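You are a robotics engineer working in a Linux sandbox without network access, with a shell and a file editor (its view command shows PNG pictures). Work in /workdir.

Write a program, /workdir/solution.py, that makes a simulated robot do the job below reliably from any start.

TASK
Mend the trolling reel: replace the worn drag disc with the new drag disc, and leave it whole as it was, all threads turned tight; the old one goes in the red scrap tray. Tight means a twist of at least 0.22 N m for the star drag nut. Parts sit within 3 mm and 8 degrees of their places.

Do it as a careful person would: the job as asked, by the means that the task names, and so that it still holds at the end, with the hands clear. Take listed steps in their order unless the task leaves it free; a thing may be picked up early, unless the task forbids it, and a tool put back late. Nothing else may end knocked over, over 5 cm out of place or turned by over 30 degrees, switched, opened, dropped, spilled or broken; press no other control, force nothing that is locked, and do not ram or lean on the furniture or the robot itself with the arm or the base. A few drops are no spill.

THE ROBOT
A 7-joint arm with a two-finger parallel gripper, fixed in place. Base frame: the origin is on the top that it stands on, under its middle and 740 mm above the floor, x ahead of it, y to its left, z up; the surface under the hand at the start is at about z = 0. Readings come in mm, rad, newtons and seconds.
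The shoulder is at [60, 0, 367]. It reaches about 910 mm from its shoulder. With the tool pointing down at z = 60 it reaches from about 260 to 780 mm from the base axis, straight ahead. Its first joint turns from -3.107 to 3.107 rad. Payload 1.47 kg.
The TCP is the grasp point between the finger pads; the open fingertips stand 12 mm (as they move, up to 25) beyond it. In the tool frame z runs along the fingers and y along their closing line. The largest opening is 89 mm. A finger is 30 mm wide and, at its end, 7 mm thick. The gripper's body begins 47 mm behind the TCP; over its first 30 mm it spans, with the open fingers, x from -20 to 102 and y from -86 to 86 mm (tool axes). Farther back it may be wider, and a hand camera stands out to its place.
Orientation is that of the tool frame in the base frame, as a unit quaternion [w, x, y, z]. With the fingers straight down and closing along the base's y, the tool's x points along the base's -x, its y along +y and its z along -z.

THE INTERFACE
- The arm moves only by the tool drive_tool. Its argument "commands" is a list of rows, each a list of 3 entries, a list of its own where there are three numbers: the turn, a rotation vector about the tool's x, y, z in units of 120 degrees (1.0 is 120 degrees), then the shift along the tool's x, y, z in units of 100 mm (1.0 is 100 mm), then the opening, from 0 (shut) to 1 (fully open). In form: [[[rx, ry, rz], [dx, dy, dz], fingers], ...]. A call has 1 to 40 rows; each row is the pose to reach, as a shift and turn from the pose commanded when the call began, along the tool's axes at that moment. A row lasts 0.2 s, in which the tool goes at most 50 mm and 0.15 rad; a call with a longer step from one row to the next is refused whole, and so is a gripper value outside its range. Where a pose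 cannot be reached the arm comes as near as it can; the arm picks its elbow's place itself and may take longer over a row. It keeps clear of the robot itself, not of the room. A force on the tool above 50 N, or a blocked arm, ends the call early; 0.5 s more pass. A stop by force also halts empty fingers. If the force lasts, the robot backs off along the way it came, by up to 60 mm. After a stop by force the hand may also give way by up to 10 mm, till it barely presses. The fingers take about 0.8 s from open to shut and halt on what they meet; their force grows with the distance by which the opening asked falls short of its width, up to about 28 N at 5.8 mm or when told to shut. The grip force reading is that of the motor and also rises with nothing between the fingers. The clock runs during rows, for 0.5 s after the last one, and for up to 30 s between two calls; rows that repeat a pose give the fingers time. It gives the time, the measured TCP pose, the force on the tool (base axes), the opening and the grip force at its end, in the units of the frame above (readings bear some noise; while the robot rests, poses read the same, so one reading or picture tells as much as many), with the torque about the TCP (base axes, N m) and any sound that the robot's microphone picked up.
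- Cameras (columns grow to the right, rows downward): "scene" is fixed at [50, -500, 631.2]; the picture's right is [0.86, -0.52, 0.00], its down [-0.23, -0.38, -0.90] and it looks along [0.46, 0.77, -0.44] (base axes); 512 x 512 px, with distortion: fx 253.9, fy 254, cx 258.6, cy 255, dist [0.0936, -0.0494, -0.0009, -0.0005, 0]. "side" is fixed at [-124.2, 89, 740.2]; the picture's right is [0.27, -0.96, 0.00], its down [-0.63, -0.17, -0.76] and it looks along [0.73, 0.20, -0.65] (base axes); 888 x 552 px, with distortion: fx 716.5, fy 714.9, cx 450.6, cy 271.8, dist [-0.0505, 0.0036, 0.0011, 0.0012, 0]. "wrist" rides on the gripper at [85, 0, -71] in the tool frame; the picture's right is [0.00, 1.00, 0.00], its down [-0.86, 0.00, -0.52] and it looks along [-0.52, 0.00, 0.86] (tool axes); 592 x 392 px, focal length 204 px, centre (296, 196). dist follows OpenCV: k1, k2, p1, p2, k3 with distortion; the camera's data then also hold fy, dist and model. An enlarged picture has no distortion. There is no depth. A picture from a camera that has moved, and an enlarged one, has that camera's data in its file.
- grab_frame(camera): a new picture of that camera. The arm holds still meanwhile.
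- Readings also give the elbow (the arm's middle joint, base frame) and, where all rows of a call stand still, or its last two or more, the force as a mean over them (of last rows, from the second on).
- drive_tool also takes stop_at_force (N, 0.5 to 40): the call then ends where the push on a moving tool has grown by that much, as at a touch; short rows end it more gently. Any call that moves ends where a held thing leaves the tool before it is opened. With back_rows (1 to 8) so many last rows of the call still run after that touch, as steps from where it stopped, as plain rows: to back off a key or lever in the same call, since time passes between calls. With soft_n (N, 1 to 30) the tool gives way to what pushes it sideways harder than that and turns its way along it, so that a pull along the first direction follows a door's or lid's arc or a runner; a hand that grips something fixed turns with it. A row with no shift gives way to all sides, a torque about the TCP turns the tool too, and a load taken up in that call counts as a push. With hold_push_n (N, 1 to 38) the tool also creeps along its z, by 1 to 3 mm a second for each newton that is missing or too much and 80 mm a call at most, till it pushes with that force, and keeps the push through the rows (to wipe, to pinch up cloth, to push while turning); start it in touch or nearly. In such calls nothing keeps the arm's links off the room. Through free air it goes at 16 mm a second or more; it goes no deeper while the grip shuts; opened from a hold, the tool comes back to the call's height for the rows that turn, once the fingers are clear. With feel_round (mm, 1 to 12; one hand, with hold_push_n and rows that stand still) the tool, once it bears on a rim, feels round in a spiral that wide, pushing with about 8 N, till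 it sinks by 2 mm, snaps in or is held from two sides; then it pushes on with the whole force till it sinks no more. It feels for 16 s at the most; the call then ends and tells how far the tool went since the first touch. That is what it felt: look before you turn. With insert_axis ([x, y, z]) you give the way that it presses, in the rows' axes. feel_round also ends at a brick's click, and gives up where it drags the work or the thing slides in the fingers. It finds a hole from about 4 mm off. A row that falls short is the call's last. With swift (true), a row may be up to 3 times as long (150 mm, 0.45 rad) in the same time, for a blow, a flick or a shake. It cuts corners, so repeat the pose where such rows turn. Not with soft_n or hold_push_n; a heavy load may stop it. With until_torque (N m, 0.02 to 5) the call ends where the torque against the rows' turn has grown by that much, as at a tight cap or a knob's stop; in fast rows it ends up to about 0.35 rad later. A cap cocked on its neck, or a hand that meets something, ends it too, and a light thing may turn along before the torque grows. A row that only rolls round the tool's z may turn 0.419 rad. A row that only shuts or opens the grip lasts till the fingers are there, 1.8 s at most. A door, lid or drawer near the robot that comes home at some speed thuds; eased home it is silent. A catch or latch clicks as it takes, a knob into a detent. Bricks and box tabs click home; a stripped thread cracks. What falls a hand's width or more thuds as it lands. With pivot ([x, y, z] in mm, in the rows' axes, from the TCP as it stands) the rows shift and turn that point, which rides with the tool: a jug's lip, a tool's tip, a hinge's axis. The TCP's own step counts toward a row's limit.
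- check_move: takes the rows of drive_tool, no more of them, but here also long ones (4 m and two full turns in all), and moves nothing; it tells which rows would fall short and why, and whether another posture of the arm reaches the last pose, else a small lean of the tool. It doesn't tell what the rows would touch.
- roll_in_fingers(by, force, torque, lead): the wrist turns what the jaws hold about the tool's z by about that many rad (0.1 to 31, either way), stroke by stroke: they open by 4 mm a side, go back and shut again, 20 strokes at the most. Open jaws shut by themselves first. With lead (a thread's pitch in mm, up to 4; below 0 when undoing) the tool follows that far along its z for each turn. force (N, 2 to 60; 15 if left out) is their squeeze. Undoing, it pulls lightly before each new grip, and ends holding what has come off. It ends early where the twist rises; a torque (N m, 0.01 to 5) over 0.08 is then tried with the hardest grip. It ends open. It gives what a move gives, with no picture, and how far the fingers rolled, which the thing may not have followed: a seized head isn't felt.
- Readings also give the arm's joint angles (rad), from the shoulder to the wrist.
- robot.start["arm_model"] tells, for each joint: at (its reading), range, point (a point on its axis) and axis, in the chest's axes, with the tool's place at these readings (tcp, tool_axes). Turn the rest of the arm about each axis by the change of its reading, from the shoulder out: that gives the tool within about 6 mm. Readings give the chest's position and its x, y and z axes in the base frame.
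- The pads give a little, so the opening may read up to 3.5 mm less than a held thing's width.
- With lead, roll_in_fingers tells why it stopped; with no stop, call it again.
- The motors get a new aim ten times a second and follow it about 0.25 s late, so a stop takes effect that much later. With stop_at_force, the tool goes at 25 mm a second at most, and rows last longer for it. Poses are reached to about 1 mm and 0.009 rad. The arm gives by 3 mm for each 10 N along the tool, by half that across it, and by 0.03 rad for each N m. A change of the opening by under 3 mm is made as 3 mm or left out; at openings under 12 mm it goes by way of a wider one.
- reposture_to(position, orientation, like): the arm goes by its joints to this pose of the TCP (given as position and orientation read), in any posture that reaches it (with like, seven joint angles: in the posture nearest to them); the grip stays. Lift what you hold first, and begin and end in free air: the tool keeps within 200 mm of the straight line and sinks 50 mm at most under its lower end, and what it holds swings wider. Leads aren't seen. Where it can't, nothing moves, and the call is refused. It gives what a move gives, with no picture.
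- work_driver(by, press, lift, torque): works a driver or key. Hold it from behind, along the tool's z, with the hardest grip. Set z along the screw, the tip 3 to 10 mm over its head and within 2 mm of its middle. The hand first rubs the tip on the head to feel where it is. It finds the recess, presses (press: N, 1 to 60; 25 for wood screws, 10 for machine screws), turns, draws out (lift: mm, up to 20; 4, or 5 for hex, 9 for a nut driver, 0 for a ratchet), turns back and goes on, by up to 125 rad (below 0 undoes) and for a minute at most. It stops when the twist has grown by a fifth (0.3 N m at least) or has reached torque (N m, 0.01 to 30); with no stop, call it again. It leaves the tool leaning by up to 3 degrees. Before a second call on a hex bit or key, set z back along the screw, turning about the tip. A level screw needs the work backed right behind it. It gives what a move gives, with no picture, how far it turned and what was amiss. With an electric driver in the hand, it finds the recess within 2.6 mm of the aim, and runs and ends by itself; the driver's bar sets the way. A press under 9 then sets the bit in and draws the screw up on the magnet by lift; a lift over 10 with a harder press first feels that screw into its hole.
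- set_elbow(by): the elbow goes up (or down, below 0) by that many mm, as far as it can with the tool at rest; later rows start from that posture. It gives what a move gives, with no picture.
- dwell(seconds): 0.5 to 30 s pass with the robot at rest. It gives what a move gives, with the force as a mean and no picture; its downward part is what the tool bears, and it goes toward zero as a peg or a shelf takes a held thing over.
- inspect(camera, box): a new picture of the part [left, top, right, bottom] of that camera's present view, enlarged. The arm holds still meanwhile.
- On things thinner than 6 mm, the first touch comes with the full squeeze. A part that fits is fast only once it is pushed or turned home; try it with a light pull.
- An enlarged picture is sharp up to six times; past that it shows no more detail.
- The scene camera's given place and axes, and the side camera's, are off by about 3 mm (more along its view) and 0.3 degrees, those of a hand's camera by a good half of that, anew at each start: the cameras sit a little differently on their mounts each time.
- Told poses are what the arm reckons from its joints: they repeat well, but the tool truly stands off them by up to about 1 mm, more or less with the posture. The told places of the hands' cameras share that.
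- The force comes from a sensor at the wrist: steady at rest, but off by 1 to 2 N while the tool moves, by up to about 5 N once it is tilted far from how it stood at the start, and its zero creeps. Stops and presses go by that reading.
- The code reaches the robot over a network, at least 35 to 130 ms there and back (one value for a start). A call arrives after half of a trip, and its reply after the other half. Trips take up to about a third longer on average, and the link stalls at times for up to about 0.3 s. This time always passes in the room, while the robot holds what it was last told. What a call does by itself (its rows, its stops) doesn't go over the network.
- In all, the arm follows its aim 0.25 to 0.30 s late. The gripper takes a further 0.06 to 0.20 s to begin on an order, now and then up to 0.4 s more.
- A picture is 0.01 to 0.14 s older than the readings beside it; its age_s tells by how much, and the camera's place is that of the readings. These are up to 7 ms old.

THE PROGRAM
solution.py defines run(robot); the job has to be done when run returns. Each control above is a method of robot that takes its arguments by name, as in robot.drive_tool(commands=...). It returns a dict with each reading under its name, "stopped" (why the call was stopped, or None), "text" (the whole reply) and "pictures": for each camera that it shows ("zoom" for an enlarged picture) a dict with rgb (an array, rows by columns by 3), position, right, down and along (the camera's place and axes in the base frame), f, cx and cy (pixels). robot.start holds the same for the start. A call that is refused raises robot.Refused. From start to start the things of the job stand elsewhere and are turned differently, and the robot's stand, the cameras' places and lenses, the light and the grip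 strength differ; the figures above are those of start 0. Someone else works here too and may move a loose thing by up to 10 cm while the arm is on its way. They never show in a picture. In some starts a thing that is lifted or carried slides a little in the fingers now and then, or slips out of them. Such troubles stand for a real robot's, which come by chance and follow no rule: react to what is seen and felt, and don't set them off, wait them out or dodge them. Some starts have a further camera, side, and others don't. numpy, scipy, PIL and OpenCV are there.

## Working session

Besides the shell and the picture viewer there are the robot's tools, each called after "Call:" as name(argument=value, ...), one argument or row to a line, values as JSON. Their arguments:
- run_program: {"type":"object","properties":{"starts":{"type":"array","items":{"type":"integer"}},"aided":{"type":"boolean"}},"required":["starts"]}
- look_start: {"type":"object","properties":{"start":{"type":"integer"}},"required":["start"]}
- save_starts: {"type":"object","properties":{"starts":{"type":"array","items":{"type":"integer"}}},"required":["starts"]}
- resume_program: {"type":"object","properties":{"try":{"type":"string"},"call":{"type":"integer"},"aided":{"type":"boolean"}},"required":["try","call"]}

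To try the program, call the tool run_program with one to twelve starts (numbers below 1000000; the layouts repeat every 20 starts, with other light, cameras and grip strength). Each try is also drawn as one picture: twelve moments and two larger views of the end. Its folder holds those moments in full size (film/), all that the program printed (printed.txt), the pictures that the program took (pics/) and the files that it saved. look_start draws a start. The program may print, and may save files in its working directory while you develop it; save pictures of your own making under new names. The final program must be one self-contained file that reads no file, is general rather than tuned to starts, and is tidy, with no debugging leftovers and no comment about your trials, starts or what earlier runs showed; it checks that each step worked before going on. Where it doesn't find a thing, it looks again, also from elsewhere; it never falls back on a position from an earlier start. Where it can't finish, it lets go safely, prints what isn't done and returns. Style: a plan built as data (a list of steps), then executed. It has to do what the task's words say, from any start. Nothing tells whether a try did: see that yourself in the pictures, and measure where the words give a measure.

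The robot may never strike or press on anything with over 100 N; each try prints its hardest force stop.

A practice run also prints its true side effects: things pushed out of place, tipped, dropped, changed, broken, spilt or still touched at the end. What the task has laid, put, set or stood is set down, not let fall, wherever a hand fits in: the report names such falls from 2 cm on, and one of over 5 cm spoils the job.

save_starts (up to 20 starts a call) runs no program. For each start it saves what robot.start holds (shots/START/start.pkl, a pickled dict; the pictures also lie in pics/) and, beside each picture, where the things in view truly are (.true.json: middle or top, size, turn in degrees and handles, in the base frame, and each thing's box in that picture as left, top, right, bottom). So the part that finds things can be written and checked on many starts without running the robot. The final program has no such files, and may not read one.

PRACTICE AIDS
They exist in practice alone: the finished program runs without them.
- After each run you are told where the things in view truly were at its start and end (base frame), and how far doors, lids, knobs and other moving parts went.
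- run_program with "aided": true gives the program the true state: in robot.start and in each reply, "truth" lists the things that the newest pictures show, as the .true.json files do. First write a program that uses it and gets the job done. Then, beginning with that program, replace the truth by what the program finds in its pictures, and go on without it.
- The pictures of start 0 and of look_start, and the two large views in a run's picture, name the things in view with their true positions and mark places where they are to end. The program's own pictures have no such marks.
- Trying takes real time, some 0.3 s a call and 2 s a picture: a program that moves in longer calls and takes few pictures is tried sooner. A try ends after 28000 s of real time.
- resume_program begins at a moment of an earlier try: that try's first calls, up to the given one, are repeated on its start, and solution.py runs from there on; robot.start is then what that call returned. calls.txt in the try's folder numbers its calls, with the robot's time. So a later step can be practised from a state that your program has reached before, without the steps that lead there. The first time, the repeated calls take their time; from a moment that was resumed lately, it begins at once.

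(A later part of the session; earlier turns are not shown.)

View /workdir/runs/060_start231/film.png

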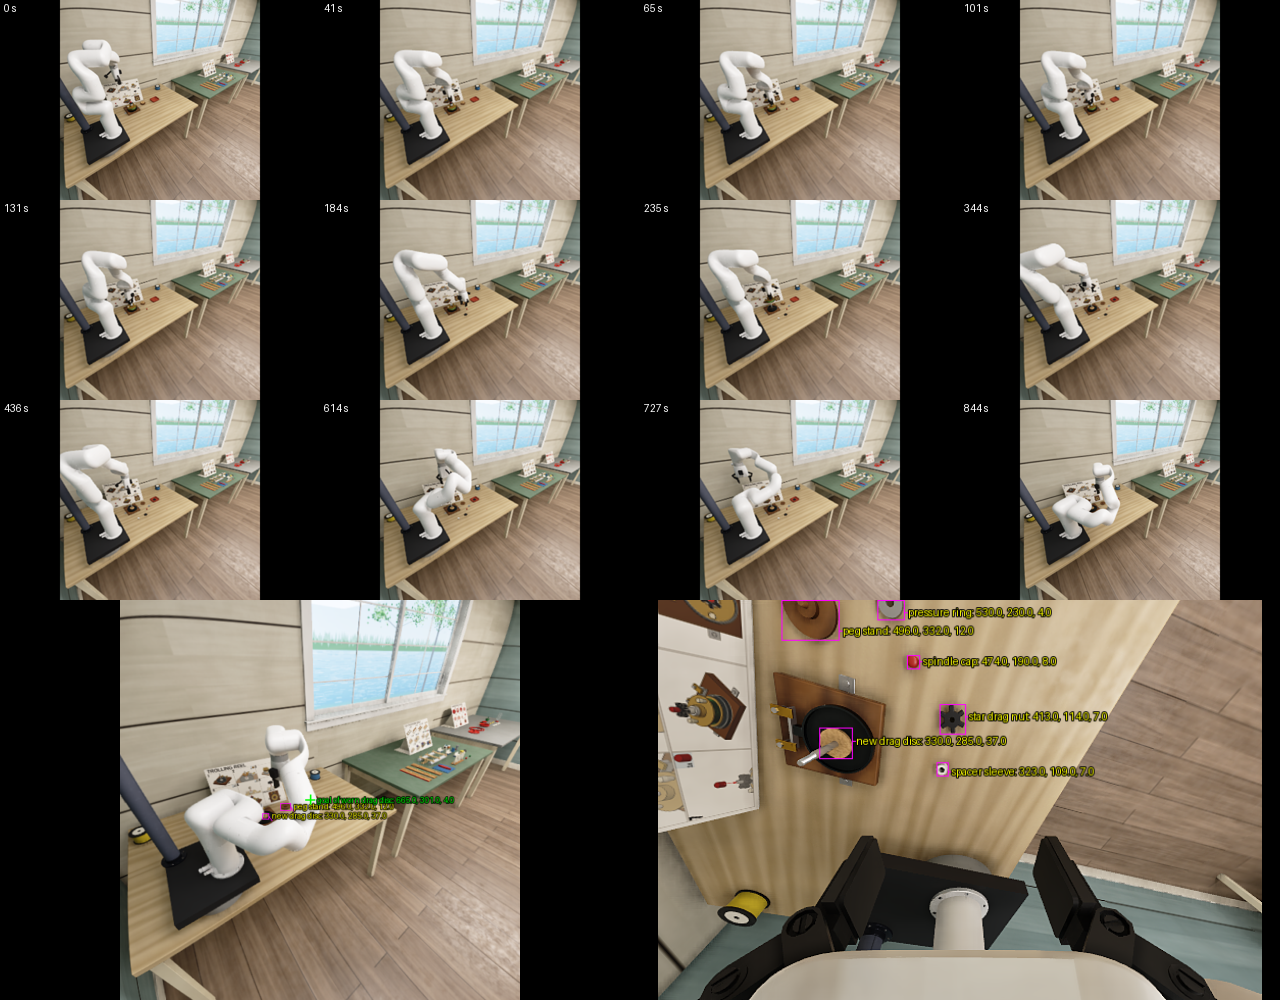

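```bash
cd /workdir && cp solution.py solution_final_060.py && awk 'NR>=135 && NR<=215{printf "%s:%s:%s  ", $1,$2,substr($4,1,5); if (NR%10==0) print ""}' runs/060_start231/calls.txt; echo; ls runs/060_start231/pics | grep png | tr '\n' ' '; python3 - <<'EOF'
from PIL import Image, ImageDraw
import glob
im=Image.new('RGB',(1280,1200))
for i,s in enumerate((229,232,233)):
    a=Image.open(f'runs/060_start{s}/film.png').convert('RGB')
    im.paste(a.crop((0,600,1280,1000)),(0,400*i))
    ImageDraw.Draw(im).text((4,400*i+4),str(s),fill=(255,255,255))
im.save('ends060.png')
fs=[f for f in sorted(glob.glob('runs/060_start231/pics/*_wrist.png')) if int(f.split('/')[-1][:3])>175][:12]
im=Image.new('RGB',(444*3,294*4))
for i,f in enumerate(fs):
    a=Image.open(f).convert('RGB').resize((444,294))
    ImageDraw.Draw(a).text((2,2),f.split('/')[-1][:3],fill=(255,0,0))
    im.paste(a,((i%3)*444,(i//3)*294))
im.save('w231.png')
EOF
```

```text
135:285.6:drive  136:285.7:grab_  137:287.7:drive  138:287.8:grab_  139:288.1:check  140:292.1:drive  
141:294.5:drive  142:296.1:drive  143:297.3:drive  144:297.4:check  145:300.3:drive  146:306.2:drive  147:307.0:drive  148:308.1:drive  149:309.5:drive  150:312.1:drive  
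151:312.1:grab_  152:316.4:drive  153:318.7:drive  154:320.4:drive  155:321.6:drive  156:326.3:drive  157:327.0:drive  158:328.0:drive  159:329.0:drive  160:333.1:drive  
161:334.5:drive  162:335.7:drive  163:339.3:drive  164:341.5:drive  165:341.6:grab_  166:343.6:drive  167:343.6:grab_  168:347.9:drive  169:348.0:grab_  170:352.3:drive  
171:352.3:grab_  172:357.4:drive  173:357.4:grab_  174:362.6:drive  175:362.6:grab_  176:367.0:drive  177:367.1:grab_  178:375.0:drive  179:375.0:grab_  180:379.2:drive  
181:379.2:grab_  182:389.9:drive  183:389.9:grab_  184:400.6:drive  185:400.6:grab_  186:408.4:drive  187:408.5:grab_  188:411.2:drive  189:411.3:grab_  190:414.4:drive  
191:414.5:grab_  192:416.7:drive  193:420.9:drive  194:422.2:drive  195:423.4:drive  196:426.9:drive  197:429.1:drive  198:429.2:grab_  199:431.2:drive  200:431.3:grab_  
201:435.5:drive  202:435.6:grab_  203:439.9:drive  204:439.9:grab_  205:444.9:drive  206:445.0:grab_  207:450.2:drive  208:450.2:grab_  209:454.6:drive  210:454.7:grab_  
211:462.5:drive  212:462.6:grab_  213:466.7:drive  214:466.8:grab_  215:477.4:drive  
000_scene.png 000_side.png 000_wrist.png 005_wrist.png 008_wrist.png 011_wrist.png 012_scene.png 013_side.png 015_wrist.png 018_wrist.png 020_wrist.png 160_wrist.png 167_wrist.png 170_wrist.png 184_wrist.png 199_wrist.png 202_wrist.png 204_wrist.png 206_wrist.png 208_wrist.png 211_wrist.png 213_wrist.png 215_wrist.png 217_wrist.png 220_wrist.png 222_wrist.png 224_wrist.png 227_wrist.png 229_wrist.png 236_wrist.png 238_wrist.png 241_wrist.png 243_wrist.png 245_wrist.png 247_wrist.png 249_wrist.png 252_wrist.png 254_wrist.png 256_wrist.png 259_wrist.png 261_wrist.png 263_wrist.png 265_wrist.png 267_wrist.png 269_wrist.png 271_wrist.png 273_wrist.png 276_wrist.png 278_wrist.png 280_wrist.png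 282_wrist.png 284_wrist.png 287_wrist.png 289_wrist.png 291_wrist.png 293_wrist.png 295_wrist.png 297_wrist.png 300_wrist.png 302_wrist.png 304_wrist.png 306_wrist.png 308_wrist.png 310_wrist.png 312_wrist.png 315_wrist.png 317_wrist.png 319_wrist.png 321_wrist.png 324_wrist.png 326_wrist.png 328_wrist.png 330_wrist.png 332_wrist.png 334_wrist.png 336_wrist.png 338_wrist.png 340_wrist.png 342_wrist.png 345_wrist.png 347_wrist.png 349_wrist.png 351_wrist.png 354_wrist.png 357_wrist.png 359_wrist.png 361_wrist.png 365_wrist.png 367_wrist.png 369_wrist.png 371_wrist.png 373_wrist.png 375_wrist.png 377_wrist.png 379_wrist.png 381_wrist.png 383_wrist.png 386_wrist.png 388_wrist.png 390_wrist.png 392_wrist.png 394_wrist.png 
```

View /workdir/ends060.png

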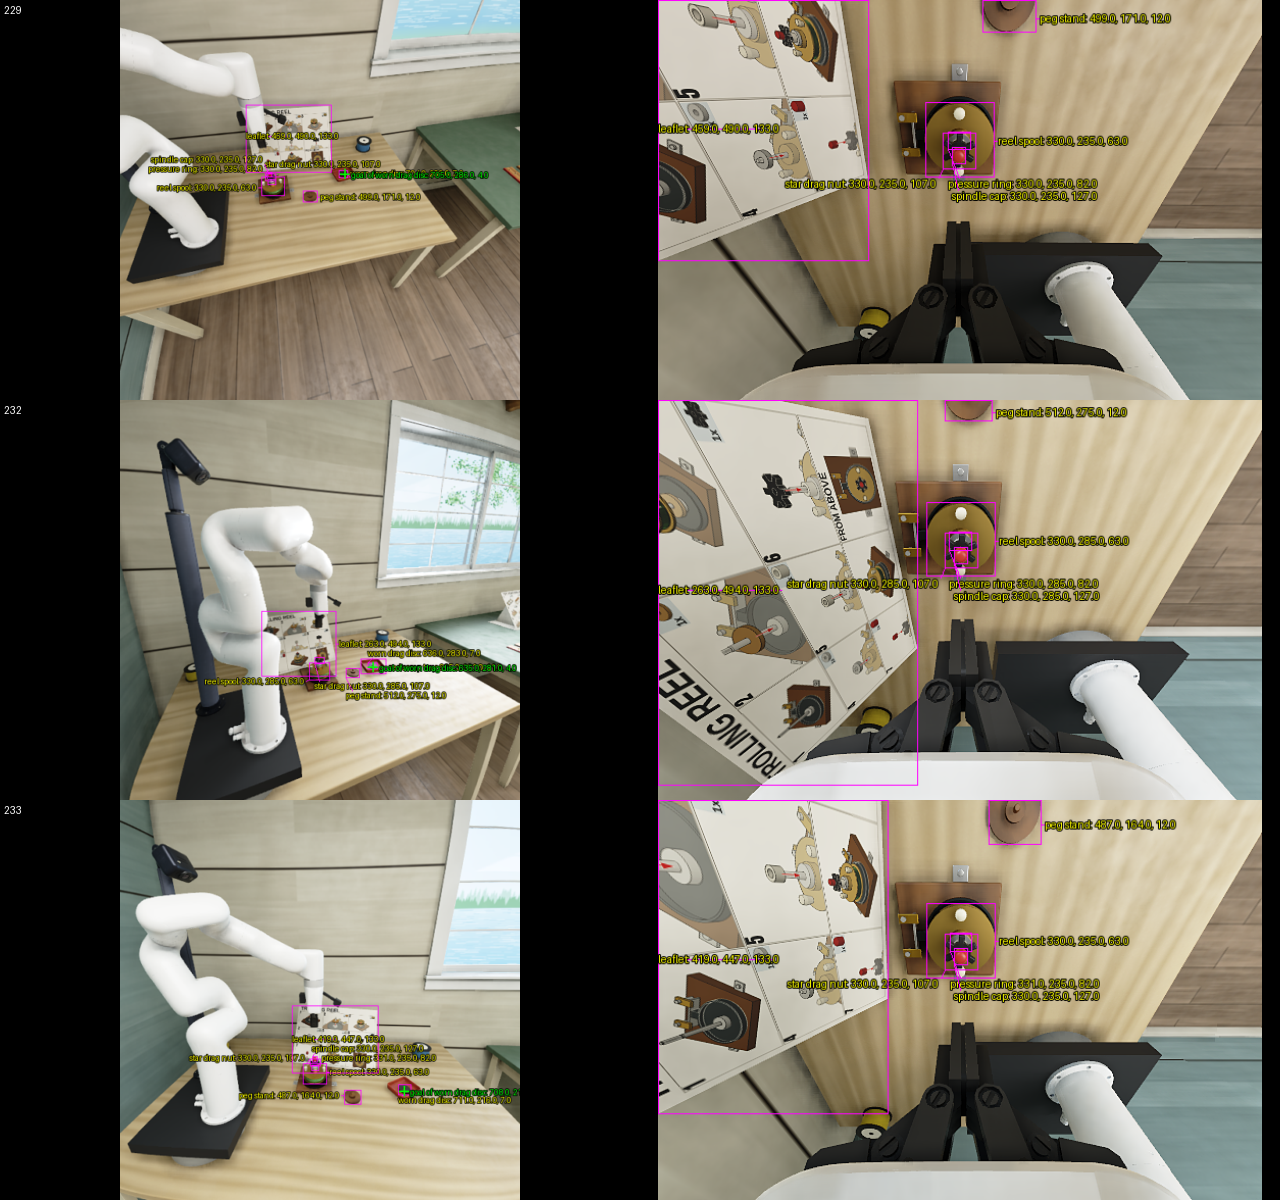

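View /workdir/w231.png

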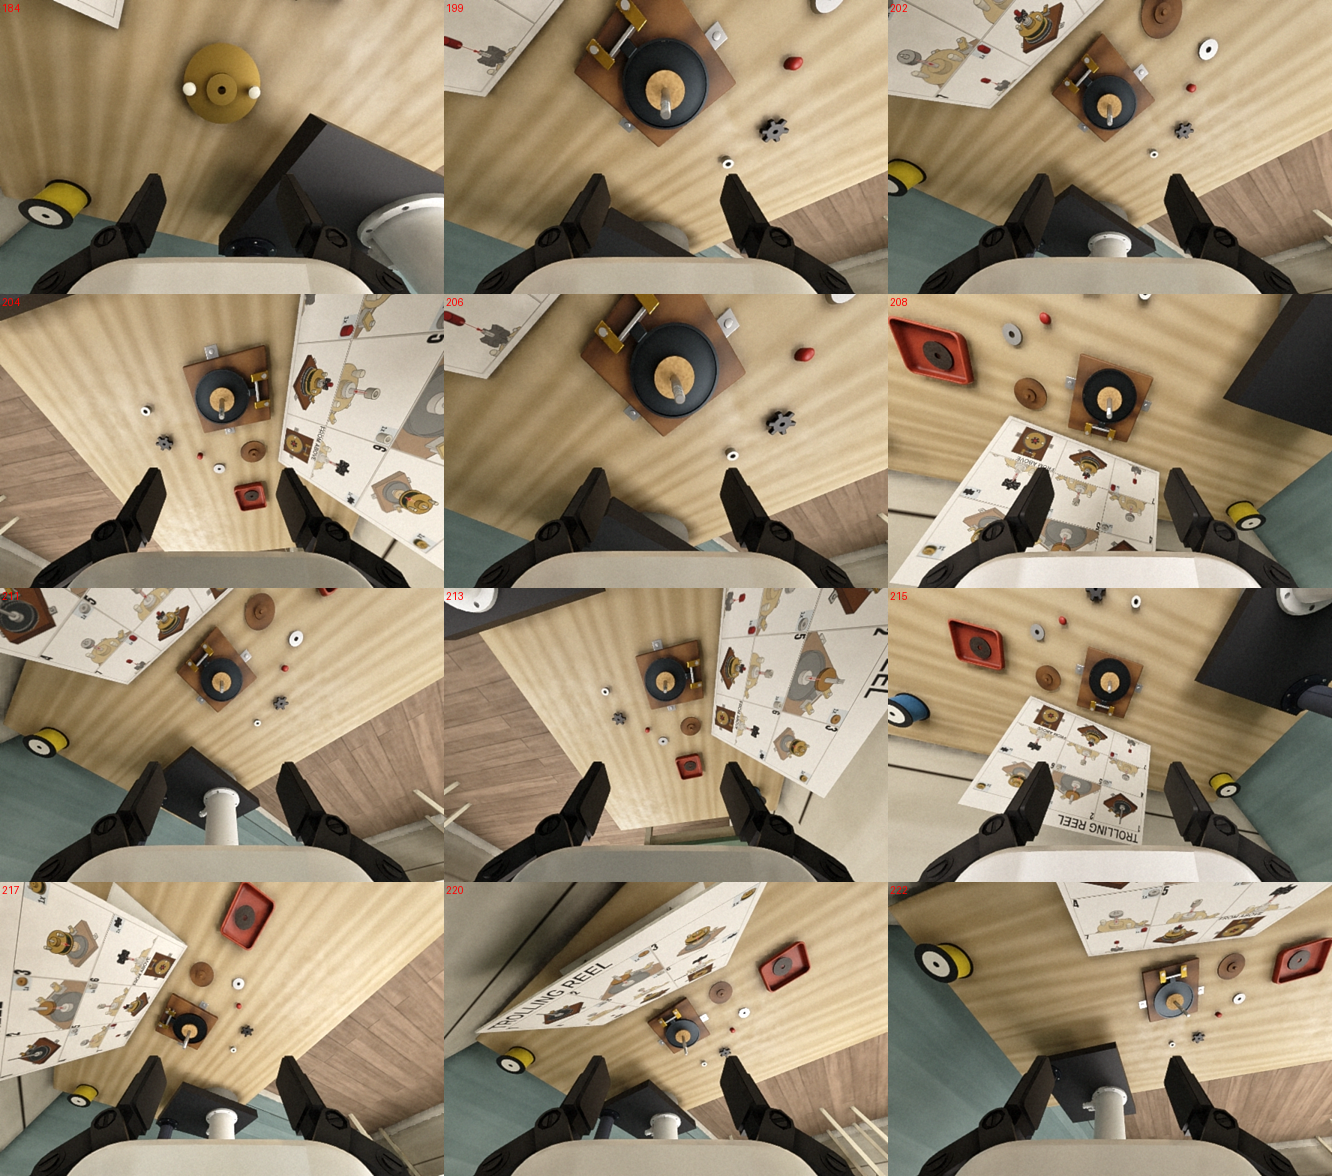

